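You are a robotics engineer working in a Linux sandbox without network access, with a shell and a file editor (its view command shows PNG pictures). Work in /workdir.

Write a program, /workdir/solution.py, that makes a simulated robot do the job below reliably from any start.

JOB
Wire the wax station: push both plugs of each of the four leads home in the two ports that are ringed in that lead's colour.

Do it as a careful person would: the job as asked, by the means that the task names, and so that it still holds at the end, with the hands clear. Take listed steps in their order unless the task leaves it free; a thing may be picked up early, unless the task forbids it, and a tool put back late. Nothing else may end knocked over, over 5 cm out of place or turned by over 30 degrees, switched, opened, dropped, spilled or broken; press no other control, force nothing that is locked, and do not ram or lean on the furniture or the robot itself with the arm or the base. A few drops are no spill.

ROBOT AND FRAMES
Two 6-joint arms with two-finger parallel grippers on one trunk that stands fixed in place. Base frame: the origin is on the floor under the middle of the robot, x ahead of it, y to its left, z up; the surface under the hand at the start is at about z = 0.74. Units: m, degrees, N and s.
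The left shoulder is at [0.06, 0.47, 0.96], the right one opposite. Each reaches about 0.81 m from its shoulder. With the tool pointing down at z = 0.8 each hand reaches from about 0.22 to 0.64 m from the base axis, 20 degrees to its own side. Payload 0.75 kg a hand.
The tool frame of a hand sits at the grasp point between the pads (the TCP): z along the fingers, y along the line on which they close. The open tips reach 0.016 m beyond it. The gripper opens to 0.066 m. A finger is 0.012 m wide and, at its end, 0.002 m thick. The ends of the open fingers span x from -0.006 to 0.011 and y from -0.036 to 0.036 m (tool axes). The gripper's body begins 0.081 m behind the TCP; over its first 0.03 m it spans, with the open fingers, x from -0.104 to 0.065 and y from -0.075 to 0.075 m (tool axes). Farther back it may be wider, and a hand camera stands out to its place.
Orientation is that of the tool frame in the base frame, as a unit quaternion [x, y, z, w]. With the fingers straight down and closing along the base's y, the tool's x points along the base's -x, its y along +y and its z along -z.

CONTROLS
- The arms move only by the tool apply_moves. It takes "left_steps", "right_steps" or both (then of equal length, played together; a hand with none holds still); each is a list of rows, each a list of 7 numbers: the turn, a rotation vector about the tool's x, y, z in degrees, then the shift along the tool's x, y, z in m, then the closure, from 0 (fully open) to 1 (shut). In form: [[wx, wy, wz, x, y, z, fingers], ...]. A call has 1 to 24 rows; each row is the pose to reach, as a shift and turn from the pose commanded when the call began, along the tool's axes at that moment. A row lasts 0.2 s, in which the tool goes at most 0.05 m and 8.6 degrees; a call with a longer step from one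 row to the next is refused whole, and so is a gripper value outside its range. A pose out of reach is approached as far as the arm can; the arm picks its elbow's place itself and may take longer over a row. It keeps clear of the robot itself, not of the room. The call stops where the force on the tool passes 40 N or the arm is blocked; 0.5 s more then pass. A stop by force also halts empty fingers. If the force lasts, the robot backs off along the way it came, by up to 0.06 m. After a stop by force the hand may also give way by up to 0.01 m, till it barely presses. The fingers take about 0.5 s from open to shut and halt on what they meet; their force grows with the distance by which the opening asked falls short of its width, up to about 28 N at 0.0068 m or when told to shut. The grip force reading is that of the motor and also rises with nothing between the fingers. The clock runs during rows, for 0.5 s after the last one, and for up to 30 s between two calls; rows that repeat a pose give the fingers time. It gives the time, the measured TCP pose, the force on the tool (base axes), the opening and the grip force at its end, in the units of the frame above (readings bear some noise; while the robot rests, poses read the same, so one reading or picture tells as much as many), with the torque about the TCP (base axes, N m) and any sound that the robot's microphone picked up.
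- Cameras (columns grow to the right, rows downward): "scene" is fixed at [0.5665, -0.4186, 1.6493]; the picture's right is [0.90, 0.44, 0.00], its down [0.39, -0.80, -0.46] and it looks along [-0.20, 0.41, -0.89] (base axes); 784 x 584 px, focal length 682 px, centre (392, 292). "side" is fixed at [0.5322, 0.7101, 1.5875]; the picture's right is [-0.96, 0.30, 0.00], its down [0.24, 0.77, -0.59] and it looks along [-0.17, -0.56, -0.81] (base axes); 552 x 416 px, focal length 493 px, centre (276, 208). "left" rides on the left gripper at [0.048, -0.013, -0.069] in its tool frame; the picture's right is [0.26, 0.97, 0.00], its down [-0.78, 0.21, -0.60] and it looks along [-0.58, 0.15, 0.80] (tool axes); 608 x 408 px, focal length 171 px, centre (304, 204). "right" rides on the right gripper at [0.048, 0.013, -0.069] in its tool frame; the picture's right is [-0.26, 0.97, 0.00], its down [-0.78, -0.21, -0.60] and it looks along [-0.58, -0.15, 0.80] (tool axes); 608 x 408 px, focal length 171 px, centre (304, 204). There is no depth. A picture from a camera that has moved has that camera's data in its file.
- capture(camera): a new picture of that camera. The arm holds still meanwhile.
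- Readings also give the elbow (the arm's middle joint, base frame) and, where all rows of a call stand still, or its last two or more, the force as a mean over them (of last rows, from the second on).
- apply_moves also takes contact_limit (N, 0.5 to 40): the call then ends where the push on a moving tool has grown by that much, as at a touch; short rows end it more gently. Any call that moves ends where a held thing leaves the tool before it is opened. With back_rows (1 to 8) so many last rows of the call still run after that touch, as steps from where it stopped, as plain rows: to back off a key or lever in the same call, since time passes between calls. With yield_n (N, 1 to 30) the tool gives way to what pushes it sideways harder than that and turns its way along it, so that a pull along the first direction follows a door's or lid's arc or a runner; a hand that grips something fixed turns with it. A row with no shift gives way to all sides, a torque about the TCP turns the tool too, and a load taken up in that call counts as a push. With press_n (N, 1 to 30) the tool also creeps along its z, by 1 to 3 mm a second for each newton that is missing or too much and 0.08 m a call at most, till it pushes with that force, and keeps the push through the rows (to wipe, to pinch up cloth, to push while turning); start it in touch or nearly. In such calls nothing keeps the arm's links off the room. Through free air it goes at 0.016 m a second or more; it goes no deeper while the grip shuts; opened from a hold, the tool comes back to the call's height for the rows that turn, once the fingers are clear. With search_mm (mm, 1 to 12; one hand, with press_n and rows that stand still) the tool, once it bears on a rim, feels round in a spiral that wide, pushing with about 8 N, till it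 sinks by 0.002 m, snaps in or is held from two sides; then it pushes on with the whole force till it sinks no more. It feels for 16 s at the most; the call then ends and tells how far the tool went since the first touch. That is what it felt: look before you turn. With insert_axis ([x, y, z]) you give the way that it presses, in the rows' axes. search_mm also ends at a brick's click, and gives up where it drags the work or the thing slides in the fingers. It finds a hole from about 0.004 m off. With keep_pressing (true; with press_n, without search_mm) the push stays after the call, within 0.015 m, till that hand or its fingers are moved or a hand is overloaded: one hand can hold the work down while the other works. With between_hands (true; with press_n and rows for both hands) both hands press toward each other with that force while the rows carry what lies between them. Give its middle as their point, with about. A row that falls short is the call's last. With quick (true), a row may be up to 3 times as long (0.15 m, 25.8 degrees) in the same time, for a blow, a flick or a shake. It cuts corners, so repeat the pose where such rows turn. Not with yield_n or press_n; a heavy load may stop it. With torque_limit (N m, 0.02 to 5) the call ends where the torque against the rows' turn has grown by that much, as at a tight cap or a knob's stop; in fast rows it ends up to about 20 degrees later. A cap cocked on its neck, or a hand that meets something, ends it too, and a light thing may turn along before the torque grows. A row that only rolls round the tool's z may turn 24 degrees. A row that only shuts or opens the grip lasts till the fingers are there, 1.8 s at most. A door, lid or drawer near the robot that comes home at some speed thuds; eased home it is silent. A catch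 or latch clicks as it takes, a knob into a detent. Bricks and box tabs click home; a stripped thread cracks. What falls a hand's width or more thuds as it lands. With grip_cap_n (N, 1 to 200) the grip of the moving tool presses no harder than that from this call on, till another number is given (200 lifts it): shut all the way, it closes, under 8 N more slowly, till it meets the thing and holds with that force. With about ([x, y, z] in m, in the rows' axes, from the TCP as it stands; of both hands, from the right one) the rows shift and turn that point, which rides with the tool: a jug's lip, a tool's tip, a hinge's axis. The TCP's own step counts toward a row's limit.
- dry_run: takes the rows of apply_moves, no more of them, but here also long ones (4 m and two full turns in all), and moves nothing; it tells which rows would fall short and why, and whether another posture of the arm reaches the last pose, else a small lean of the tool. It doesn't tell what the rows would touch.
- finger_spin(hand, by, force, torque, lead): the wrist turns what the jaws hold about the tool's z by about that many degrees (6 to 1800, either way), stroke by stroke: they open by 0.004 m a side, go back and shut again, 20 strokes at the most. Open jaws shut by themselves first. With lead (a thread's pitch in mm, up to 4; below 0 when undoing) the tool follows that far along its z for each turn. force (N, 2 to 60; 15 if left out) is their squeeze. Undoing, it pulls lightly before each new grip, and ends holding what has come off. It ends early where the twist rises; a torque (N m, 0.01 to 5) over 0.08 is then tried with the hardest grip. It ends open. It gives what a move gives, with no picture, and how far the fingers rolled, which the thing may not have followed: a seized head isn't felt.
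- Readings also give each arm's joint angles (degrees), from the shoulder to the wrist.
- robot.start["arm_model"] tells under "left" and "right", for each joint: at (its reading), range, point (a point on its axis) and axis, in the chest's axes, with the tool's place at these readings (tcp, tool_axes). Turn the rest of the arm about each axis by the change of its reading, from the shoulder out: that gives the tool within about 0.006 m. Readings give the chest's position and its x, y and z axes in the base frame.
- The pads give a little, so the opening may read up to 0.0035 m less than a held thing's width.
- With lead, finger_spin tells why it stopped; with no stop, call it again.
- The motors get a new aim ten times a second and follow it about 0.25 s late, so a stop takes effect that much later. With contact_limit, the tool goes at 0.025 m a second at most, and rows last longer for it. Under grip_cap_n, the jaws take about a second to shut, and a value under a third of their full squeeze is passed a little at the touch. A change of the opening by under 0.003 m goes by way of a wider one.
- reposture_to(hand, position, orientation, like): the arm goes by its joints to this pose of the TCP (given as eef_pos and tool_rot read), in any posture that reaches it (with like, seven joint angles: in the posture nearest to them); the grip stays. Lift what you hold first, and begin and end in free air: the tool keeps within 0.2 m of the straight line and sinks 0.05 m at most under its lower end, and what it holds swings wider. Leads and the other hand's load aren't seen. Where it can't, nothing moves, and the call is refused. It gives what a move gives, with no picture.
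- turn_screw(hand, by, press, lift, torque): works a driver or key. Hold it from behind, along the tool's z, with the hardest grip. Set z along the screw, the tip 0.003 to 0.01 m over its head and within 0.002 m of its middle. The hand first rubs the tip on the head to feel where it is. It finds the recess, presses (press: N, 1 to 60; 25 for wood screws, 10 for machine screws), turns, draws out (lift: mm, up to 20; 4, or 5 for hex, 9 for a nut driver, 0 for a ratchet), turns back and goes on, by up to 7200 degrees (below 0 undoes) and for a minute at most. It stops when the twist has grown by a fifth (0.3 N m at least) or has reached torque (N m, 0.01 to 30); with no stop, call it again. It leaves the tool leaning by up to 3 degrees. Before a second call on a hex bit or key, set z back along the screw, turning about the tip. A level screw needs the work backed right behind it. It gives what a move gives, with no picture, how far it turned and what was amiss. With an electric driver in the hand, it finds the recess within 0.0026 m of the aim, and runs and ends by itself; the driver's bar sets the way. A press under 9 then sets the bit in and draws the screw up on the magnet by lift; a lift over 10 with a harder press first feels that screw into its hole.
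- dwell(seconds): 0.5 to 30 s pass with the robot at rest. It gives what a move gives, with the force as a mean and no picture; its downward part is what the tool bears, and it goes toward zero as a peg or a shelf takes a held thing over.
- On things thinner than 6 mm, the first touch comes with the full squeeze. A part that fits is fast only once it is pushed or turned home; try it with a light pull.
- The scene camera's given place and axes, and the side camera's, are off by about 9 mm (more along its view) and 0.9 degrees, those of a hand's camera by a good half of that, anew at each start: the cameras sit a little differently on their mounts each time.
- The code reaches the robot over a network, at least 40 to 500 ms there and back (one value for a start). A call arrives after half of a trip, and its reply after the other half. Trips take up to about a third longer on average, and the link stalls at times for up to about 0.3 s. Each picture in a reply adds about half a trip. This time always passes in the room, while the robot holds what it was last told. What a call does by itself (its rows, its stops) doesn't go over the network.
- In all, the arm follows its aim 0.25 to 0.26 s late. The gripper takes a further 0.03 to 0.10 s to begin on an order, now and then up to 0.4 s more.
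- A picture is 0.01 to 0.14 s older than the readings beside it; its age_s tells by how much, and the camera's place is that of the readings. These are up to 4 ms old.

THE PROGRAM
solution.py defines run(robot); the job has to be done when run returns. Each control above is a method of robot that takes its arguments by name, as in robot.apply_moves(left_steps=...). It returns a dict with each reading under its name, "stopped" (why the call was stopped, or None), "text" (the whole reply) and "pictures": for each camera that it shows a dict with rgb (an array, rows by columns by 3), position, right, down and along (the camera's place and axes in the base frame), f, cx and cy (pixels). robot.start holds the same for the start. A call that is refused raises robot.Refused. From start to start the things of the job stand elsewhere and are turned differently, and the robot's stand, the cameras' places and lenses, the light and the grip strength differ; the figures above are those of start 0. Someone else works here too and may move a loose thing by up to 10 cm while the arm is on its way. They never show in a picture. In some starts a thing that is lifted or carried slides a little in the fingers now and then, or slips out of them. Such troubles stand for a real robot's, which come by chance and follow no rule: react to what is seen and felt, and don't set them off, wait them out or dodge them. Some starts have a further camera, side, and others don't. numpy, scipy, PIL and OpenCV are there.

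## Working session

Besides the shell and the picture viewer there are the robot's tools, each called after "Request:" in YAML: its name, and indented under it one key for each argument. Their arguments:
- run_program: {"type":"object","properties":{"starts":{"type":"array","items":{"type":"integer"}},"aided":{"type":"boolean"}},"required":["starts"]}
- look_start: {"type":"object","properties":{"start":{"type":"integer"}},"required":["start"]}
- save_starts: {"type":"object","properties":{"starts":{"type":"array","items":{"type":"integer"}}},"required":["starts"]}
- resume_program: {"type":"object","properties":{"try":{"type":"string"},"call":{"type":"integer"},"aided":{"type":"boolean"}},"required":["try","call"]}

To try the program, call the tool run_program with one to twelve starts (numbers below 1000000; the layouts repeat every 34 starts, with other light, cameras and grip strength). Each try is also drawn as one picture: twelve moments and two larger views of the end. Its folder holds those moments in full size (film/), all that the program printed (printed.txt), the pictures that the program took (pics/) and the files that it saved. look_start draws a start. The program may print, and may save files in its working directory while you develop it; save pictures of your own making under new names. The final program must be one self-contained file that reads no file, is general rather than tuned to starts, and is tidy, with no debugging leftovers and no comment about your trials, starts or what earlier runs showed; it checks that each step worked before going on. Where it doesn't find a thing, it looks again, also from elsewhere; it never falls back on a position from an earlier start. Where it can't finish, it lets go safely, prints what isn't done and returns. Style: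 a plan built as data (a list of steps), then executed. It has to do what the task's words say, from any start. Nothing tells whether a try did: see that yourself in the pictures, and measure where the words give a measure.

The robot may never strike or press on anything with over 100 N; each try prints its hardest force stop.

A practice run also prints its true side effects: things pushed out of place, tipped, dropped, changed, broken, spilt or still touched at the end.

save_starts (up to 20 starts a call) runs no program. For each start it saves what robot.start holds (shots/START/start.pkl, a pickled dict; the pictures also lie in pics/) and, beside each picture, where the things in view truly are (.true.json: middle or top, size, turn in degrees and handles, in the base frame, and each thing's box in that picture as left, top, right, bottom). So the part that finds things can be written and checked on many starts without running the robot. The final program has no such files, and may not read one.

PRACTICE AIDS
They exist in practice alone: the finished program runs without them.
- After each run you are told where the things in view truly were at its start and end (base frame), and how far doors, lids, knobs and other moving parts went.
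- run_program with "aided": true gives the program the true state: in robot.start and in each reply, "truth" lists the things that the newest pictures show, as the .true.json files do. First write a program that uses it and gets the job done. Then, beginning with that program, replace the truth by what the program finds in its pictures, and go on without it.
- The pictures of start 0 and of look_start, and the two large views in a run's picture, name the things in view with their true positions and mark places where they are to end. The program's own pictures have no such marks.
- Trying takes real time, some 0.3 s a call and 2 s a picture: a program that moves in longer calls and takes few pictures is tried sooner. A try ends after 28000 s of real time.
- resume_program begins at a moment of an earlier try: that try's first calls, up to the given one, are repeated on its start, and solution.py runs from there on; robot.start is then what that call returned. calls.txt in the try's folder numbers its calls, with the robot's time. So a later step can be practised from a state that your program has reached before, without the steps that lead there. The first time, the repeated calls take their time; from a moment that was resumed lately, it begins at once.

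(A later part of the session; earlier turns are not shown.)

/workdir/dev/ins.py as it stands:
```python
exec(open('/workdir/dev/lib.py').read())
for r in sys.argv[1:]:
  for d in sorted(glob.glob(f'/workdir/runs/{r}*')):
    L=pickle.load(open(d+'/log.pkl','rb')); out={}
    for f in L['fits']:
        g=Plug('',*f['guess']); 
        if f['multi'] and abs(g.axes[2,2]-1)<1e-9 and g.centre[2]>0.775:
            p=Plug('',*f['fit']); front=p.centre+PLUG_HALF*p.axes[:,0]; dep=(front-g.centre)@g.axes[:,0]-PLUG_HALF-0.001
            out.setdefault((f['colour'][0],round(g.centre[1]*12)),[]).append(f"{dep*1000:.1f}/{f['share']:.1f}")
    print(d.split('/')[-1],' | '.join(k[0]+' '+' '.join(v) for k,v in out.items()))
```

Request:
run_program:
  starts: [136,139,147,149,151,155,156,158,159,160,166,167]

```text
start 136: the program ran to its end; ended at 712 s after 359 calls; force stops 0; side effects: none; picture: runs/020_start136/film.png
truly, at the start (base frame, m): green lead middle [0.321, 0.029, 0.744]; green plug middle [0.278, 0.269, 0.746], turned -179.0 degrees; green plug middle [0.398, -0.204, 0.746], turned 14.0 degrees; red lead middle [0.345, 0.239, 0.744]; red plug middle [0.336, 0.484, 0.746], turned 180.0 degrees; red plug middle [0.38, -0.003, 0.746], turned 12.0 degrees; blue lead middle [0.399, -0.028, 0.742]; blue plug middle [0.376, 0.216, 0.746], turned -178.0 degrees; blue plug middle [0.423, -0.273, 0.746], turned 7.0 degrees; yellow lead middle [0.328, 0.042, 0.742]; yellow plug middle [0.357, 0.281, 0.746], turned 8.0 degrees; yellow plug middle [0.308, -0.197, 0.746], turned 155.0 degrees
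truly, at the end (base frame, m): green lead middle [0.408, -0.129, 0.778]; green plug middle [0.495, 0.021, 0.786], turned -21.0 degrees; green plug middle [0.495, -0.3, 0.786], turned -90.0 degrees; red lead middle [0.386, 0.218, 0.765]; red plug middle [0.496, 0.35, 0.785], turned 73.0 degrees; red plug middle [0.496, 0.078, 0.785], turned 91.0 degrees; blue lead middle [0.373, -0.121, 0.761]; blue plug middle [0.496, -0.034, 0.785], turned 90.0 degrees; blue plug middle [0.496, -0.17, 0.785], turned 90.0 degrees; yellow lead middle [0.376, 0.223, 0.762]; yellow plug middle [0.498, 0.29, 0.785], turned 88.0 degrees; yellow plug middle [0.498, 0.134, 0.785], turned 90.0 degrees
Yellow plug, left hand: seat it.
Yellow plug, left hand: seat it.
Step 'seat' failed: the plug does not lie well in the fingers.
Yellow plug, left hand: lay it.
Step 'grasp' failed: the fingers did not close on the plug alone.
Yellow plug, left hand: seat it.
Blue plug, right hand: seat it.
Blue plug, right hand: seat it.
Green plug, left hand: lay it.
Red plug, left hand: seat it.
Red plug, left hand: seat it.
Green plug, right hand: seat it.
Green plug, right hand: seat it.
Done: all eight plugs are home.

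start 139: the program ran to its end; ended at 677 s after 301 calls; force stops 0; side effects: none; picture: runs/020_start139/film.png
truly, at the start (base frame, m): green lead middle [0.314, -0.097, 0.743]; green plug middle [0.324, 0.149, 0.746], turned 177.0 degrees; green plug middle [0.306, -0.342, 0.746], turned -2.0 degrees; red lead middle [0.483, 0.126, 0.743]; red plug middle [0.434, 0.367, 0.746], turned -175.0 degrees; red plug middle [0.529, -0.115, 0.746], turned 6.0 degrees; blue lead middle [0.471, -0.149, 0.743]; blue plug middle [0.438, 0.093, 0.746], turned -173.0 degrees; blue plug middle [0.509, -0.39, 0.746], turned 9.0 degrees; yellow lead middle [0.54, 0.12, 0.743]; yellow plug middle [0.533, 0.368, 0.746], turned 2.0 degrees; yellow plug middle [0.546, -0.128, 0.746], turned -178.0 degrees
truly, at the end (base frame, m): green lead middle [0.444, -0.245, 0.771]; green plug middle [0.545, -0.078, 0.786], turned -104.0 degrees; green plug middle [0.545, -0.4, 0.786], turned 79.0 degrees; red lead middle [0.435, 0.11, 0.764]; red plug middle [0.546, 0.25, 0.785], turned 86.0 degrees; red plug middle [0.545, -0.021, 0.786], turned 86.0 degrees; blue lead middle [0.423, -0.22, 0.761]; blue plug middle [0.545, -0.134, 0.786], turned -105.0 degrees; blue plug middle [0.545, -0.27, 0.786], turned 85.0 degrees; yellow lead middle [0.425, 0.127, 0.778]; yellow plug middle [0.548, 0.19, 0.785], turned 88.0 degrees; yellow plug middle [0.548, 0.034, 0.785], turned 89.0 degrees
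Red plug, left hand: seat it.
Yellow plug, left hand: seat it.
Red plug, left hand: seat it.
Yellow plug, left hand: seat it.
Blue plug, right hand: seat it.
Blue plug, right hand: seat it.
Green plug, right hand: seat it.
Green plug, right hand: seat it.
Done: all eight plugs are home.

start 147: the program ran to its end; ended at 741 s after 322 calls; force stops 0; side effects: none; picture: runs/020_start147/film.png
truly, at the start (base frame, m): green lead middle [0.3, -0.113, 0.743]; green plug middle [0.331, 0.131, 0.746], turned 172.0 degrees; green plug middle [0.271, -0.357, 0.746], turned -6.0 degrees; red lead middle [0.401, 0.061, 0.743]; red plug middle [0.347, 0.3, 0.747], turned 10.0 degrees; red plug middle [0.44, -0.182, 0.746], turned -171.0 degrees; blue lead middle [0.471, 0.09, 0.742]; blue plug middle [0.46, 0.336, 0.746], turned -180.0 degrees; blue plug middle [0.482, -0.155, 0.746], turned 4.0 degrees; yellow lead middle [0.373, 0.171, 0.743]; yellow plug middle [0.355, 0.418, 0.746], turned 6.0 degrees; yellow plug middle [0.389, -0.077, 0.746], turned -177.0 degrees
truly, at the end (base frame, m): green lead middle [0.393, -0.144, 0.77]; green plug middle [0.495, 0.021, 0.786], turned -129.0 degrees; green plug middle [0.494, -0.3, 0.786], turned -75.0 degrees; red lead middle [0.385, 0.209, 0.765]; red plug middle [0.496, 0.35, 0.785], turned 90.0 degrees; red plug middle [0.496, 0.078, 0.785], turned 91.0 degrees; blue lead middle [0.372, -0.119, 0.761]; blue plug middle [0.495, -0.034, 0.786], turned -160.0 degrees; blue plug middle [0.495, -0.17, 0.786], turned 87.0 degrees; yellow lead middle [0.373, 0.224, 0.762]; yellow plug middle [0.498, 0.29, 0.785], turned 97.0 degrees; yellow plug middle [0.498, 0.134, 0.785], turned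 90.0 degrees
Blue plug, right hand: seat it.
Blue plug, right hand: lay it.
Blue plug, right hand: seat it.
Green plug, right hand: seat it.
Green plug, right hand: seat it.
Red plug, left hand: seat it.
Red plug, left hand: seat it.
Yellow plug, left hand: seat it.
Yellow plug, left hand: seat it.
Done: all eight plugs are home.

start 149: the program ran to its end; ended at 709 s after 319 calls; force stops 0; side effects: none; picture: runs/020_start149/film.png
truly, at the start (base frame, m): green lead middle [0.419, -0.033, 0.746]; green plug middle [0.373, 0.2, 0.746], turned -4.0 degrees; green plug middle [0.501, -0.26, 0.746], turned -170.0 degrees; red lead middle [0.295, 0.071, 0.743]; red plug middle [0.292, 0.317, 0.746], turned -180.0 degrees; red plug middle [0.3, -0.175, 0.746], turned 1.0 degrees; blue lead middle [0.39, -0.181, 0.743]; blue plug middle [0.397, 0.064, 0.746], turned 177.0 degrees; blue plug middle [0.398, -0.426, 0.746], turned 5.0 degrees; yellow lead middle [0.466, 0.143, 0.743]; yellow plug middle [0.448, 0.39, 0.746], turned 5.0 degrees; yellow plug middle [0.482, -0.105, 0.746], turned -177.0 degrees
truly, at the end (base frame, m): green lead middle [0.395, -0.244, 0.768]; green plug middle [0.495, -0.078, 0.786], turned -91.0 degrees; green plug middle [0.496, -0.4, 0.785], turned -90.0 degrees; red lead middle [0.386, 0.108, 0.761]; red plug middle [0.495, 0.25, 0.786], turned 104.0 degrees; red plug middle [0.496, -0.022, 0.785], turned -101.0 degrees; blue lead middle [0.372, -0.214, 0.761]; blue plug middle [0.495, -0.134, 0.786], turned 93.0 degrees; blue plug middle [0.495, -0.27, 0.786], turned 80.0 degrees; yellow lead middle [0.371, 0.122, 0.765]; yellow plug middle [0.498, 0.19, 0.785], turned -90.0 degrees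; yellow plug middle [0.498, 0.034, 0.785], turned -90.0 degrees
Green plug, left hand: lay it.
Yellow plug, left hand: seat it.
Yellow plug, left hand: seat it.
Red plug, left hand: seat it.
Red plug, right hand: seat it.
Blue plug, right hand: seat it.
Blue plug, right hand: seat it.
Green plug, right hand: seat it.
Green plug, right hand: seat it.
Done: all eight plugs are home.

start 151: the program ran to its end; ended at 699 s after 311 calls; force stops 0; side effects: none; picture: runs/020_start151/film.png
truly, at the start (base frame, m): green lead middle [0.385, -0.173, 0.743]; green plug middle [0.431, 0.069, 0.746], turned 169.0 degrees; green plug middle [0.34, -0.414, 0.746], turned -10.0 degrees; red lead middle [0.328, 0.047, 0.743]; red plug middle [0.366, 0.29, 0.746], turned 171.0 degrees; red plug middle [0.292, -0.196, 0.746], turned -8.0 degrees; blue lead middle [0.469, 0.06, 0.743]; blue plug middle [0.478, 0.3, 0.746], turned -176.0 degrees; blue plug middle [0.453, -0.181, 0.746], turned 3.0 degrees; yellow lead middle [0.458, 0.195, 0.743]; yellow plug middle [0.448, 0.443, 0.746], turned 1.0 degrees; yellow plug middle [0.493, -0.049, 0.747], turned -172.0 degrees
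truly, at the end (base frame, m): green lead middle [0.399, -0.145, 0.759]; green plug middle [0.495, 0.021, 0.786], turned 127.0 degrees; green plug middle [0.495, -0.3, 0.786], turned -70.0 degrees; red lead middle [0.386, 0.211, 0.761]; red plug middle [0.496, 0.35, 0.785], turned 93.0 degrees; red plug middle [0.495, 0.078, 0.786], turned 79.0 degrees; blue lead middle [0.371, -0.105, 0.761]; blue plug middle [0.496, -0.034, 0.785], turned 69.0 degrees; blue plug middle [0.496, -0.17, 0.785], turned 85.0 degrees; yellow lead middle [0.372, 0.208, 0.761]; yellow plug middle [0.498, 0.29, 0.785], turned 89.0 degrees; yellow plug middle [0.498, 0.134, 0.785], turned -89.0 degrees
Yellow plug, left hand: seat it.
Blue plug, right hand: seat it.
Yellow plug, left hand: seat it.
Blue plug, right hand: seat it.
Green plug, right hand: seat it.
Green plug, right hand: seat it.
Red plug, left hand: lay it.
Red plug, left hand: seat it.
Red plug, left hand: seat it.
Done: all eight plugs are home.

start 155: the program ran to its end; ended at 776 s after 368 calls; force stops 0; side effects: none; picture: runs/020_start155/film.png
truly, at the start (base frame, m): green lead middle [0.329, -0.187, 0.744]; green plug middle [0.198, 0.004, 0.746], turned 57.0 degrees; green plug middle [0.393, -0.421, 0.746], turned -169.0 degrees; red lead middle [0.335, 0.229, 0.743]; red plug middle [0.275, 0.468, 0.746], turned -167.0 degrees; red plug middle [0.397, -0.008, 0.747], turned 1.0 degrees; blue lead middle [0.288, 0.018, 0.742]; blue plug middle [0.309, 0.263, 0.746], turned 167.0 degrees; blue plug middle [0.267, -0.227, 0.746], turned 1.0 degrees; yellow lead middle [0.376, 0.086, 0.743]; yellow plug middle [0.356, 0.333, 0.746], turned 5.0 degrees; yellow plug middle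 [0.392, -0.162, 0.746], turned -178.0 degrees; insulating tape middle [0.748, 0.48, 0.749], turned -104.0 degrees
truly, at the end (base frame, m): green lead middle [0.348, -0.141, 0.76]; green plug middle [0.446, 0.022, 0.786], turned 101.0 degrees; green plug middle [0.446, -0.3, 0.785], turned 77.0 degrees; red lead middle [0.334, 0.217, 0.767]; red plug middle [0.446, 0.35, 0.786], turned 93.0 degrees; red plug middle [0.446, 0.078, 0.786], turned -91.0 degrees; blue lead middle [0.321, -0.112, 0.76]; blue plug middle [0.446, -0.034, 0.785], turned -89.0 degrees; blue plug middle [0.446, -0.17, 0.785], turned -86.0 degrees; yellow lead middle [0.33, 0.237, 0.763]; yellow plug middle [0.448, 0.29, 0.785], turned 152.0 degrees; yellow plug middle [0.448, 0.134, 0.785], turned 90.0 degrees
Yellow plug, left hand: seat it.
Yellow plug, left hand: seat it.
Step 'inspect' failed: a yellow plug is loose.
Yellow plug, left hand: seat it.
Red plug, left hand: seat it.
Red plug, left hand: seat it.
Blue plug, right hand: seat it.
Blue plug, right hand: seat it.
Green plug, right hand: seat it.
Green plug, right hand: seat it.
Green plug, right hand: lay it.
Green plug, right hand: seat it.
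Done: all eight plugs are home.

start 156: the program ran to its end; ended at 636 s after 301 calls; force stops 0; side effects: none; picture: runs/020_start156/film.png
truly, at the start (base frame, m): green lead middle [0.322, 0.061, 0.743]; green plug middle [0.349, 0.305, 0.746], turned 173.0 degrees; green plug middle [0.296, -0.184, 0.746], turned -6.0 degrees; red lead middle [0.383, 0.142, 0.743]; red plug middle [0.447, 0.379, 0.746], turned 171.0 degrees; red plug middle [0.317, -0.095, 0.746], turned -15.0 degrees; blue lead middle [0.464, 0.031, 0.743]; blue plug middle [0.456, 0.276, 0.746], turned -179.0 degrees; blue plug middle [0.473, -0.215, 0.746], turned 2.0 degrees; yellow lead middle [0.404, 0.167, 0.743]; yellow plug middle [0.35, 0.409, 0.746], turned 13.0 degrees; yellow plug middle [0.449, -0.077, 0.746], turned -171.0 degrees
truly, at the end (base frame, m): green lead middle [0.396, -0.142, 0.769]; green plug middle [0.496, 0.022, 0.785], turned -91.0 degrees; green plug middle [0.496, -0.3, 0.786], turned 84.0 degrees; red lead middle [0.386, 0.209, 0.76]; red plug middle [0.495, 0.35, 0.786], turned 94.0 degrees; red plug middle [0.496, 0.078, 0.785], turned 90.0 degrees; blue lead middle [0.371, -0.107, 0.76]; blue plug middle [0.496, -0.034, 0.785], turned 94.0 degrees; blue plug middle [0.496, -0.17, 0.785], turned 89.0 degrees; yellow lead middle [0.37, 0.215, 0.766]; yellow plug middle [0.498, 0.29, 0.785], turned -91.0 degrees; yellow plug middle [0.498, 0.134, 0.785], turned -90.0 degrees
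Blue plug, right hand: seat it.
Blue plug, right hand: seat it.
Yellow plug, left hand: seat it.
Yellow plug, left hand: seat it.
Red plug, left hand: seat it.
Red plug, left hand: seat it.
Green plug, right hand: lay it.
Green plug, right hand: seat it.
Green plug, left hand: seat it.
Done: all eight plugs are home.

start 158: the program ran to its end; ended at 948 s after 419 calls; force stops 1, the hardest at 40 N; side effects: none; picture: runs/020_start158/film.png
truly, at the start (base frame, m): green lead middle [0.454, -0.05, 0.744]; green plug middle [0.355, 0.163, 0.746], turned 39.0 degrees; green plug middle [0.51, -0.286, 0.746], turned -163.0 degrees; red lead middle [0.448, 0.305, 0.743]; red plug middle [0.405, 0.547, 0.746], turned -170.0 degrees; red plug middle [0.493, 0.064, 0.746], turned 11.0 degrees; blue lead middle [0.427, 0.113, 0.743]; blue plug middle [0.421, 0.358, 0.746], turned -179.0 degrees; blue plug middle [0.429, -0.132, 0.746], turned -1.0 degrees; yellow lead middle [0.407, 0.234, 0.744]; yellow plug middle [0.392, 0.481, 0.746], turned 0.0 degrees; yellow plug middle [0.365, -0.006, 0.746], turned 154.0 degrees
truly, at the end (base frame, m): green lead middle [0.508, -0.003, 0.779]; green plug middle [0.545, 0.122, 0.784], turned -89.0 degrees; green plug middle [0.546, -0.2, 0.785], turned -90.0 degrees; red lead middle [0.469, 0.32, 0.769]; red plug middle [0.545, 0.45, 0.785], turned -92.0 degrees; red plug middle [0.546, 0.178, 0.785], turned -90.0 degrees; blue lead middle [0.42, -0.004, 0.762]; blue plug middle [0.545, 0.066, 0.785], turned -92.0 degrees; blue plug middle [0.545, -0.07, 0.786], turned -63.0 degrees; yellow lead middle [0.422, 0.313, 0.763]; yellow plug middle [0.548, 0.39, 0.785], turned 90.0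 degrees; yellow plug middle [0.548, 0.235, 0.785], turned 92.0 degrees
Blue plug, right hand: seat it.
Blue plug, left hand: seat it.
Green plug, right hand: seat it.
Green plug, left hand: seat it.
Yellow plug, left hand: seat it.
Red plug, left hand: seat it.
Red plug, left hand: seat it.
Yellow plug, left hand: seat it.
Step 'inspect' failed: a red plug is loose.
Red plug, left hand: seat it.
Step 'inspect' failed: a green plug is loose.
Green plug, left hand: seat it.
Step 'inspect' failed: a green plug is loose.
Green plug, left hand: seat it.
Step 'inspect' failed: a green plug is loose.
Green plug, right hand: seat it.
Done: all eight plugs are home.

start 159: the program ran to its end; ended at 716 s after 306 calls; force stops 0; side effects: none; picture: runs/020_start159/film.png
truly, at the start (base frame, m): green lead middle [0.314, 0.138, 0.743]; green plug middle [0.335, 0.383, 0.746], turned 175.0 degrees; green plug middle [0.294, -0.107, 0.746], turned -4.0 degrees; red lead middle [0.449, 0.26, 0.742]; red plug middle [0.385, 0.497, 0.746], turned -167.0 degrees; red plug middle [0.514, 0.023, 0.746], turned 18.0 degrees; blue lead middle [0.407, 0.039, 0.742]; blue plug middle [0.438, 0.282, 0.746], turned 169.0 degrees; blue plug middle [0.376, -0.205, 0.746], turned -6.0 degrees; yellow lead middle [0.483, 0.352, 0.743]; yellow plug middle [0.491, 0.599, 0.746], turned -1.0 degrees; yellow plug middle [0.446, 0.107, 0.747], turned 172.0 degrees
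truly, at the end (base frame, m): green lead middle [0.445, -0.044, 0.769]; green plug middle [0.546, 0.122, 0.785], turned -91.0 degrees; green plug middle [0.546, -0.2, 0.785], turned -86.0 degrees; red lead middle [0.434, 0.312, 0.762]; red plug middle [0.545, 0.451, 0.786], turned -96.0 degrees; red plug middle [0.545, 0.178, 0.786], turned -88.0 degrees; blue lead middle [0.422, -0.018, 0.761]; blue plug middle [0.546, 0.067, 0.786], turned -93.0 degrees; blue plug middle [0.546, -0.07, 0.785], turned -78.0 degrees; yellow lead middle [0.426, 0.341, 0.769]; yellow plug middle [0.548, 0.39, 0.785], turned 93.0 degrees; yellow plug middle [0.548, 0.235, 0.785], turned -92.0 degrees
Red plug, left hand: seat it.
Red plug, left hand: seat it.
Yellow plug, left hand: seat it.
Yellow plug, left hand: seat it.
Blue plug, right hand: seat it.
Blue plug, left hand: seat it.
Green plug, right hand: seat it.
Green plug, left hand: seat it.
Done: all eight plugs are home.

start 160: the program ran to its end; ended at 594 s after 305 calls; force stops 0; side effects: none; picture: runs/020_start160/film.png
truly, at the start (base frame, m): green lead middle [0.299, -0.109, 0.743]; green plug middle [0.264, 0.134, 0.746], turned -173.0 degrees; green plug middle [0.334, -0.353, 0.746], turned 9.0 degrees; red lead middle [0.369, 0.243, 0.744]; red plug middle [0.396, 0.487, 0.746], turned 172.0 degrees; red plug middle [0.367, -0.002, 0.746], turned 4.0 degrees; blue lead middle [0.462, -0.064, 0.742]; blue plug middle [0.457, 0.181, 0.746], turned 179.0 degrees; blue plug middle [0.469, -0.31, 0.746], turned 3.0 degrees; yellow lead middle [0.331, 0.108, 0.743]; yellow plug middle [0.398, 0.343, 0.746], turned 169.0 degrees; yellow plug middle [0.224, -0.115, 0.746],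 turned -30.0 degrees
truly, at the end (base frame, m): green lead middle [0.395, -0.142, 0.77]; green plug middle [0.496, 0.022, 0.786], turned 99.0 degrees; green plug middle [0.496, -0.3, 0.785], turned 67.0 degrees; red lead middle [0.386, 0.22, 0.765]; red plug middle [0.495, 0.35, 0.786], turned -81.0 degrees; red plug middle [0.496, 0.078, 0.785], turned 90.0 degrees; blue lead middle [0.374, -0.121, 0.761]; blue plug middle [0.495, -0.034, 0.786], turned -96.0 degrees; blue plug middle [0.495, -0.17, 0.786], turned 79.0 degrees; yellow lead middle [0.39, 0.243, 0.763]; yellow plug middle [0.498, 0.29, 0.785], turned 92.0 degrees; yellow plug middle [0.498, 0.134, 0.785], turned 88.0 degrees
Blue plug, right hand: seat it.
Blue plug, right hand: seat it.
Yellow plug, left hand: seat it.
Yellow plug, left hand: lay it.
Yellow plug, left hand: seat it.
Red plug, left hand: seat it.
Red plug, left hand: seat it.
Green plug, right hand: seat it.
Green plug, right hand: seat it.
Done: all eight plugs are home.

start 166: the program ran to its end; ended at 889 s after 344 calls; force stops 0; side effects: none; picture: runs/020_start166/film.png
truly, at the start (base frame, m): green lead middle [0.263, -0.1, 0.743]; green plug middle [0.278, 0.145, 0.746], turned 176.0 degrees; green plug middle [0.249, -0.346, 0.746], turned -3.0 degrees; red lead middle [0.432, 0.052, 0.743]; red plug middle [0.464, 0.293, 0.746], turned 170.0 degrees; red plug middle [0.462, -0.181, 0.746], turned 26.0 degrees; blue lead middle [0.371, -0.076, 0.742]; blue plug middle [0.342, 0.168, 0.746], turned -180.0 degrees; blue plug middle [0.402, -0.319, 0.746], turned 12.0 degrees; yellow lead middle [0.498, 0.246, 0.743]; yellow plug middle [0.499, 0.494, 0.746], turned 0.0 degrees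; yellow plug middle [0.495, -0.002, 0.746], turned 179.0 degrees
truly, at the end (base frame, m): green lead middle [0.395, -0.144, 0.77]; green plug middle [0.495, 0.022, 0.786], turned 110.0 degrees; green plug middle [0.495, -0.3, 0.786], turned 43.0 degrees; red lead middle [0.386, 0.21, 0.765]; red plug middle [0.496, 0.35, 0.786], turned -93.0 degrees; red plug middle [0.495, 0.078, 0.786], turned -85.0 degrees; blue lead middle [0.374, -0.124, 0.76]; blue plug middle [0.496, -0.034, 0.785], turned -89.0 degrees; blue plug middle [0.495, -0.17, 0.785], turned -76.0 degrees; yellow lead middle [0.372, 0.216, 0.759]; yellow plug middle [0.498, 0.29, 0.785], turned 90.0 degrees; yellow plug middle [0.498, 0.134, 0.785], turned -89.0 degrees
Yellow plug, left hand: seat it.
Red plug, right hand: lay it.
Yellow plug, left hand: seat it.
Blue plug, right hand: seat it.
Blue plug, right hand: seat it.
Red plug, right hand: lay it.
Red plug, right hand: seat it.
Red plug, right hand: lay it.
Red plug, left hand: seat it.
Green plug, right hand: seat it.
Green plug, right hand: seat it.
Done: all eight plugs are home.

start 167: the program ran to its end; ended at 638 s after 311 calls; force stops 0; side effects: none; picture: runs/020_start167/film.png
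truly, at the start (base frame, m): green lead middle [0.252, -0.039, 0.743]; green plug middle [0.252, 0.207, 0.746], turned 180.0 degrees; green plug middle [0.253, -0.284, 0.746], turned 1.0 degrees; red lead middle [0.346, 0.139, 0.743]; red plug middle [0.379, 0.383, 0.746], turned 172.0 degrees; red plug middle [0.314, -0.104, 0.746], turned -7.0 degrees; blue lead middle [0.439, -0.245, 0.742]; blue plug middle [0.5, -0.007, 0.746], turned 163.0 degrees; blue plug middle [0.379, -0.483, 0.746], turned -13.0 degrees; yellow lead middle [0.432, -0.018, 0.743]; yellow plug middle [0.48, 0.225, 0.746], turned -11.0 degrees; yellow plug middle [0.383, -0.261, 0.746], turned 168.0 degrees
truly, at the end (base frame, m): green lead middle [0.395, -0.243, 0.769]; green plug middle [0.495, -0.078, 0.786], turned -101.0 degrees; green plug middle [0.495, -0.399, 0.786], turned 73.0 degrees; red lead middle [0.386, 0.112, 0.761]; red plug middle [0.495, 0.25, 0.785], turned 97.0 degrees; red plug middle [0.495, -0.022, 0.786], turned -81.0 degrees; blue lead middle [0.37, -0.214, 0.76]; blue plug middle [0.496, -0.134, 0.785], turned -90.0 degrees; blue plug middle [0.495, -0.269, 0.785], turned 92.0 degrees; yellow lead middle [0.37, 0.116, 0.765]; yellow plug middle [0.498, 0.19, 0.785], turned -90.0 degrees; yellow plug middle [0.498, 0.034, 0.785], turned -90.0 degrees
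Blue plug, right hand: seat it.
Blue plug, right hand: seat it.
Yellow plug, right hand: lay it.
Yellow plug, left hand: seat it.
Yellow plug, left hand: seat it.
Red plug, left hand: seat it.
Red plug, right hand: seat it.
Green plug, right hand: seat it.
Green plug, right hand: seat it.
Done: all eight plugs are home.
```

```bash
cd /workdir && ls && wc -l src/*.py && python3 dev/ins.py 020 | head -80
```

```text
dev
pics
runs
shots
solution.py
src
src_v14
src_v16
src_v17
src_v20
start0
  163 src/10_geometry.py
  139 src/20_arm.py
  418 src/30_vision.py
  111 src/40_table.py
  229 src/50_planning.py
  467 src/60_job.py
 1527 total
020_start136 y -0.1/0.8 -0.5/0.8 | y -0.6/0.8 -0.8/0.9 | b -0.5/0.8 -0.6/0.8 | b -0.1/0.8 -0.3/0.8 | r -0.0/0.6 -0.1/0.8 | r -0.2/0.8 -0.3/0.8 | g -0.0/0.8 -0.4/0.8 | g -0.1/0.8 0.0/0.8
020_start139 r -0.8/0.8 -0.8/0.8 | y -0.1/0.8 -0.5/0.8 | r -0.1/0.8 0.0/0.8 | y -0.3/0.9 -0.5/0.9 | b 0.0/0.8 -0.2/0.8 | b 0.2/0.8 -0.1/0.8 | g -0.2/0.8 -0.3/0.8 | g 0.3/0.8 0.1/0.8
020_start147 b 0.2/0.8 -0.1/0.8 | b 0.2/0.7 -0.3/0.8 | g -0.6/0.8 -1.0/0.8 | g 0.2/0.8 -0.0/0.7 | r 0.0/0.7 -0.5/0.7 | r -0.2/0.7 -0.5/0.8 | y -0.0/0.8 -0.3/0.8 | y -0.4/0.8 -0.3/0.8
020_start149 y 0.1/0.9 -0.2/0.8 | y 0.0/0.9 -0.4/0.9 | r 0.3/0.8 0.2/0.8 | r -0.7/0.8 -0.6/0.8 | b 0.1/0.6 -0.1/0.7 | b -0.3/0.7 -0.4/0.8 | g -0.3/0.7 -0.2/0.7 | g 0.3/0.7 0.0/0.7
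020_start151 y -0.1/0.8 -0.4/0.8 | b 0.3/0.8 -0.1/0.8 | y -0.3/0.8 -0.5/0.8 | b -0.2/0.8 0.1/0.8 | g 0.3/0.7 0.0/0.8 | g 0.4/0.8 0.3/0.8 | r 0.0/0.7 -0.2/0.8 | r 0.2/0.8 0.1/0.8
020_start155 y -0.1/0.8 -0.5/0.8 | y -5.6/0.8 -5.1/0.8 -0.5/0.8 -0.3/0.9 | r 0.1/0.8 -0.1/0.7 | r -0.1/0.7 -0.2/0.8 | b 0.0/0.6 -0.4/0.7 | b -0.4/0.7 -0.6/0.7 | g -0.1/0.6 0.0/0.6 -0.2/0.7 -0.2/0.6 | g -0.1/0.7 0.0/0.8
020_start156 b 0.2/0.7 -0.3/0.7 | b 0.1/0.7 -0.1/0.7 | y -0.1/0.8 -0.3/0.8 | y -0.1/0.8 -0.3/0.9 | r 0.0/0.8 -0.2/0.8 | r -0.1/0.8 -0.0/0.8 | g -0.0/0.7 0.0/0.7 | g -0.0/0.8 0.1/0.8
020_start158 b 0.3/0.8 0.3/0.8 0.0/0.8 | b 0.1/0.8 -0.4/0.8 -0.6/0.8 | g 0.2/0.8 -1.9/0.8 -1.6/0.8 -0.2/0.8 -0.2/0.9 | g -0.0/0.8 -1.2/0.7 -1.3/0.8 -2.2/0.7 -2.4/0.8 -1.8/0.8 -1.8/0.8 -1.8/0.7 | y -0.2/0.8 -0.5/0.8 -0.7/0.8 -0.6/0.8 -0.6/0.8 | r 0.1/0.7 -0.7/0.8 -0.7/0.8 -0.7/0.8 -0.5/0.8 | r 0.1/0.8 -1.7/0.8 -1.7/0.8 -0.2/0.8 -0.4/0.8 -0.3/0.8 -0.4/0.8 | y -1.1/0.8 -1.0/0.8 -0.9/0.8 -1.0/0.9 -1.0/0.8
020_start159 r 0.1/0.5 -0.6/0.5 | r -0.2/0.5 -0.3/0.6 | y -0.1/0.7 -0.3/0.7 | y -0.5/0.8 -0.7/0.8 | b 0.0/0.7 -0.3/0.7 | b 0.0/0.6 -0.3/0.6 | g -0.4/0.7 -0.5/0.7 | g -0.3/0.6 -0.5/0.5
020_start160 b 0.3/0.7 -0.2/0.8 | b -0.0/0.7 -0.1/0.8 | y 0.2/0.8 0.2/0.8 | y -0.2/0.8 -0.3/0.9 | r 0.3/0.8 0.3/0.8 | r -0.1/0.9 -0.2/0.9 | g -0.0/0.7 -0.0/0.7 | g 0.1/0.8 0.2/0.8
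020_start166 y 0.0/0.8 -0.6/0.8 | y -0.1/0.8 -0.4/0.8 | b -0.2/0.8 -0.5/0.8 | b -0.1/0.8 -0.4/0.8 | r 0.1/0.8 -0.1/0.8 | r -0.0/0.7 0.0/0.7 | g 0.1/0.8 -0.1/0.8 | g 0.3/0.8 0.2/0.8
020_start167 b 0.2/0.8 -0.7/0.8 | b 0.0/0.8 0.1/0.8 | y 0.1/0.8 -0.2/0.8 | y -0.3/0.8 -0.4/0.8 | r 0.1/0.8 -0.1/0.8 | r 0.1/0.8 0.4/0.8 | g -0.2/0.8 -0.3/0.8 | g 0.0/0.8 0.2/0.8
```

```bash
cd /workdir && cat src/10_geometry.py src/20_arm.py
```

```text
"""Wires the wax station: puts both plugs of each lead into the two ports ringed in its colour.

The hand cameras first survey the ports; the rings serve as the target on which both arms and both
cameras are calibrated.  Then, plug by plug, the table is scanned, a list of steps is planned, and
the steps are carried out and checked.  Lengths are in metres, angles in radians.
"""
import itertools
from collections import Counter
from dataclasses import dataclass, field, replace

import cv2
import numpy as np
from scipy import ndimage
from scipy.optimize import least_squares
from scipy.spatial.transform import Rotation

X, Y, Z = np.eye(3)
DEG = np.pi / 180

# The arms: +1 stands for the left one, -1 for the right one.
NAMES = {1: "left", -1: "right"}
UPPER_ARM, FOREARM, HAND = np.array([0.05955, 0.0, 0.3]), 0.3, 0.1997
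JOINT_MIN = np.array([-170, -98, 20, -120, 10, -171]) * DEG
JOINT_MAX = np.array([170, 66, 170, 120, 120, 171]) * DEG
JOINT_PLAY = np.array([0.37, 0.76, 0.6, 0.35, 0.3, 0.45]) * DEG
JOINT_STIFFNESS = np.array([85, 220, 240, 60, 130, 30.0])
FULL_GAP, OPEN_GAP, EMPTY_GAP = 0.066, 0.024, 0.003

# The things of the job.
HUES = {"red": (-14, 16), "yellow": (38, 64), "green": (112, 155), "blue": (210, 232)}
TINTS = {"red": (1, -0.5, -0.5), "yellow": (0.5, 0.5, -1), "green": (-0.5, 1, -0.5), "blue": (-1, 0, 1)}
RING_RADII = np.array([0.0089, 0.0147])
PORT_HEIGHT = 0.0455
PLUG_RADIUS, PLUG_HALF, BOOT_LENGTH, LEAD_LENGTH = 0.0064, 0.01375, 0.010, 0.5
PINS = {"red": 0.009, "yellow": 0.0127, "green": 0.009, "blue": 0.009}


class Setback(Exception):
    """A step did not turn out as planned."""


class Snag(Setback):
    """The held plug cannot be brought where it is to go, as when its lead has caught on another."""


# ---------------------------------------------------------------- geometry

def norm(v):
    return np.linalg.norm(v, axis=-1)


def unit(v):
    return v / np.maximum(norm(v), 1e-12)[..., None]


def lattice(*values):
    """All combinations of the values, one to a row."""
    return np.array(list(itertools.product(*values)))


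def rot(vector):
    """Rotation matrices of rotation vectors."""
    angle = norm(vector)[..., None, None] / np.pi
    skew = np.cross(np.eye(3), vector[..., None, :])
    return np.eye(3) + np.sinc(angle) * skew + 0.5 * np.sinc(angle / 2) ** 2 * skew @ skew


def about(axis, angle):
    return rot(np.asarray(angle, float)[..., None] * axis)


def apply(matrix, vector):
    return np.einsum("...ij,...j->...i", matrix, vector)


def transposed(matrix):
    return np.swapaxes(matrix, -1, -2)


def heading(axis):
    return np.arctan2(axis[..., 1], axis[..., 0])


def frame_along(axis):
    """Level axes with x heading like the given one."""
    return about(Z, heading(axis))


def attitude(yaw, tilt, roll=0.0):
    """Tool axes with the fingers down, tilted forward along the heading and rolled about it."""
    return about(Z, yaw) @ about(X, roll) @ about(Y, np.pi - np.asarray(tilt))


def shoulder(side):
    return np.array([0.06, 0.47 * side, 0.96])


def forward(side, joints):
    """Position and axes of the tool at these joint angles."""
    q = np.moveaxis(joints, -1, 0)
    upper = about(Z, q[0]) @ about(Y, q[1])
    fore = upper @ about(Y, q[2])
    tool = fore @ about(Z, q[3]) @ about(Y, q[4]) @ about(Z, q[5])
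    return shoulder(side) + upper @ UPPER_ARM + FOREARM * fore[..., 2] + HAND * tool[..., 2], tool


def inverse(side, position, axes):
    """Joint angles for a tool pose; NaN where it is out of reach."""
    wrist = position - HAND * axes[..., 2] - shoulder(side)
    upper, crank = norm(UPPER_ARM), np.arctan2(UPPER_ARM[0], UPPER_ARM[2])
    cosine = (norm(wrist) ** 2 - upper ** 2 - FOREARM ** 2) / (2 * upper * FOREARM)
    bend = np.arccos(np.where(abs(cosine) <= 1, cosine, np.nan))
    waist = np.arctan2(wrist[..., 1], wrist[..., 0])
    lean = (np.arctan2(norm(wrist[..., :2]), wrist[..., 2])
            - np.arctan2(FOREARM * np.sin(bend), upper + FOREARM * np.cos(bend)))
    m = transposed(about(Z, waist) @ about(Y, lean + bend)) @ axes
    return np.stack([waist, lean - crank, bend + crank, np.arctan2(m[..., 1, 2], m[..., 0, 2]),
                     np.arccos(np.clip(m[..., 2, 2], -1, 1)), np.arctan2(m[..., 2, 1], -m[..., 2, 0])], axis=-1)


def joint_margin(joints):
    """Least distance of any joint from the ends of its working range; negative if out of reach."""
    return np.nan_to_num(np.minimum(joints - JOINT_MIN, JOINT_MAX - joints).min(axis=-1), nan=-1.0)


def camera_mount(side):
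    """Position and axes (right, down, along) of a hand's camera in the tool frame."""
    along = unit(np.array([-0.577, 0.1528 * side, 0.8023]))
    right = unit(np.cross(along, Z))
    return np.array([0.0478, -0.0127 * side, -0.0695]), np.c_[right, np.cross(along, right), along]


def camera_pose(side, joints, errors):
    """True camera pose, given six joint offsets and six errors of the mount."""
    position, axes = forward(side, joints + errors[:6])
    place, turn = camera_mount(side)
    return position + axes @ (place + errors[6:9]), axes @ rot(errors[9:]) @ turn


def finger_points(gap, side):
    """Points along the edges of one finger, in the tool frame."""
    sections = np.array([[0.016, -0.003, 0.0085, 0.0, 0.002], [0.0, -0.009, 0.0136, 0.0017, 0.009],
                         [-0.02, -0.0166, 0.02, 0.0038, 0.02], [-0.045, -0.026, 0.028, 0.0064, 0.027],
                         [-0.08, -0.02, 0.02, 0.01, 0.027]])
    levels = np.array([16, 8, 0, -10, -20, -32, -45, -57, -68, -80]) / 1000
    z, front, back, inner, outer = (np.interp(-levels, -sections[:, 0], column) for column in sections.T)
    return np.vstack([np.c_[x, side * (gap / 2 + y), z] for x in (front, back) for y in (inner, outer)])


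def block_points(*spans):
    """Points along the edges of a block."""
    grid = lattice(*(np.linspace(a, b, int((b - a) / 0.025) + 2) for a, b in spans))
    return grid[np.isclose(grid[..., None], spans).any(axis=-1).sum(axis=-1) >= 2]


PALM = np.vstack([block_points((-0.035, 0.025), (-0.076, 0.076), (-0.098, -0.078)),
                  block_points((0.04, 0.065), (-0.026, 0.026), (-0.092, -0.068)),
                  block_points((-0.105, -0.055), (-0.032, 0.032), (-0.135, -0.095)),
                  block_points((-0.035, 0.02), (-0.03, 0.03), (-0.2, -0.13))])


def hand_points(gap):
    return np.vstack([finger_points(gap, 1), finger_points(gap, -1), PALM])


# ---------------------------------------------------------------- the arms

def strides(side, joints):
    """Size of each step of a joint path, as a share of what one row may cover."""
    positions, axes = forward(side, joints)
    turns = Rotation.from_matrix(transposed(axes[:-1]) @ axes[1:]).magnitude()
    return np.maximum(norm(np.diff(positions, axis=0)) / 0.05, turns / (8.6 * DEG)) + 1e-9


def resample(path, way, marks):
    return np.array([np.interp(marks, way, column) for column in path.T]).T


class Arm:
    """One arm, with its calibration and a model of its soft joints.

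    Friction makes each joint trail its command by its play, against the sense of its last motion.
    What is left over is learned as the sag.
    """

    def __init__(self, robot, side):
        self.robot, self.side, self.name = robot, side, NAMES[side]
        self.errors = np.zeros(12)
        self.sense, self.sag = np.zeros(6), np.zeros(6)
        self.closure, self.hold, self.heard = 0.0, None, ""
        self.read(robot.start)
        self.aim = self.joints

    def read(self, reply):
        axes = Rotation.from_quat(reply[f"{self.name}_tool_rot"]).as_matrix()
        self.joints = inverse(self.side, np.array(reply[f"{self.name}_eef_pos"]), axes)
        self.gap = reply[f"{self.name}_finger_gap"]
        self.heard += str(reply.get("heard") or "")

    def pose(self, joints=None):
        """True tool pose at these joint readings, or at the present ones."""
        return forward(self.side, (self.joints if joints is None else joints) + self.errors[:6])

    def solve(self, position, axes):
        """Joint readings at which the tool truly has this pose."""
        return inverse(self.side, position, axes) - self.errors[:6]

    def held(self):
        """The plug in the fingers, which has to be there still."""
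        if self.gap < EMPTY_GAP:
            raise Setback("the plug slipped out")
        return self.hold.moved(*self.pose())

    def look(self):
        reply = self.robot.capture(camera=self.name)
        self.heard += str(reply.get("heard") or "")
        view = View(self, reply["pictures"][self.name])
        self.joints = view.joints
        return view

    def send(self, aims, gap=None, may_stop=False, **options):
        """Commands these joint angles in turn, while the fingers go to the gap."""
        if not np.isfinite(aims).all():
            raise Setback(f"out of the {self.name} arm's reach")
        closure = self.closure if gap is None else 1 - gap / FULL_GAP
        path = np.vstack([self.aim, aims])
        way = np.r_[0, np.cumsum(np.ceil(strides(self.side, path) / 0.95))]
        path = resample(path, way, np.arange(1, way[-1] + 1))
        closures = np.interp(np.arange(1, len(path) + 1), [0, max(len(path) - 2, 1)], [self.closure, closure])
        for first in range(0, len(path), 24):
            part = slice(first, first + 24)
            origin, start = forward(self.side, self.aim)
            positions, axes = forward(self.side, path[part])
            turns = Rotation.from_matrix(start.T @ axes).as_rotvec(degrees=True)
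            rows = np.c_[turns, (positions - origin) @ start, closures[part]]
            reply = self.robot.apply_moves(**{f"{self.name}_steps": rows.tolist()}, **options)
            self.read(reply)
            self.aim, self.closure = path[part][-1], closures[part][-1]
            if reply["stopped"]:
                self.aim, self.sag = self.joints, np.zeros(6)
                if may_stop:
                    return
                raise (Setback if self.hold is None else Snag)(f"the {self.name} arm {reply['stopped']}")

    def follow(self, path, gap=None, pace=0.85, free=True, **options):
        """Moves along a joint path, leading each joint by its play. In free air it learns the sag."""
        path = np.vstack([self.joints, path])
        if not np.isfinite(path).all():
            raise Setback(f"out of the {self.name} arm's reach")
        way = np.r_[0, np.cumsum(strides(self.side, path))]
        speeds = np.r_[0.5, np.ones(max(int(way[-1] / pace - 0.7), 0)), 0.7, 0.35, 0.15, 0]
        aims, anchor = [], self.joints
        for joints in resample(path, way, way[-1] * np.cumsum(speeds) / speeds.sum()):
            moved = abs(joints - anchor) > 0.1 * DEG
            self.sense = np.where(moved, np.sign(joints - anchor), self.sense)
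            anchor = np.where(moved, joints, anchor)
            aims.append(joints + self.sense * JOINT_PLAY + self.sag)
        self.send(aims, gap, **options)
        if free:
            self.sag = self.sag + 0.6 * (path[-1] - self.joints)

    def rise(self, height, drift=0.0):
        """Moves up in the plane between the fingers, so that they pass what lies between them."""
        position, axes = self.pose()
        offset = height * unit(Z - axes[2, 1] * axes[:, 1]) + drift
        self.follow(self.solve(position + np.linspace(0, 1, 6)[1:, None] * offset, axes), pace=0.3, free=False)

    def senses(self, position, axes, onward):
        return np.sign(self.solve(position + 0.01 * onward, axes) - self.solve(position, axes))

    def settle(self, position, axes, onward, within):
        """Comes to rest at a nearby pose, every joint already leaning the way the tool goes next."""
        goal, sense = self.solve(position, axes), self.senses(position, axes, onward)
        run_up = np.array([-0.5, -0.5, -0.3, -0.12, 0, 0, 0])[:, None] * DEG
        lean = np.array([-1, -1, 1, 1, 1, 1, 1])[:, None] * JOINT_PLAY
        for _ in range(3):
            aims = goal + sense * (run_up + lean) + self.sag
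            self.send(np.vstack([(self.aim + aims[0]) / 2, aims]))
            self.sense, self.sag = sense, self.sag + 0.8 * (goal - self.joints)
            if norm(np.cross(position - self.pose()[0], onward)) < within:
                return

    def advance(self, position, axes, onward, force=0.0, rows=2):
        """Goes on to a pose and pushes there along onward, without drifting sideways; a stop ends the push."""
        goal = self.solve(position, axes)
        lever = (self.pose(goal + 1e-6 * np.eye(6))[0] - position) / 1e-6
        self.sense = self.senses(position, axes, onward)
        play = self.sense * JOINT_PLAY * (0.7 if force else 1)
        aim = goal + self.sag + play + force * lever @ onward / JOINT_STIFFNESS
        shares = np.r_[np.linspace(0, 1, rows + 1)[1:], 1]
        self.send(self.aim + shares[:, None] * (aim - self.aim), may_stop=force > 0)

    def creep(self, position, axes, onward):
        """Takes a short step through free air, and learns from how it ends."""
        self.advance(position, axes, onward)
        self.sag = self.sag + 0.5 * (self.solve(position, axes) - self.joints)

    def relax(self):
        self.send(np.tile(self.joints + self.sag, (2, 1)))

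    def grip(self, gap):
        self.send(np.tile(self.aim, (3, 1)), gap)
```

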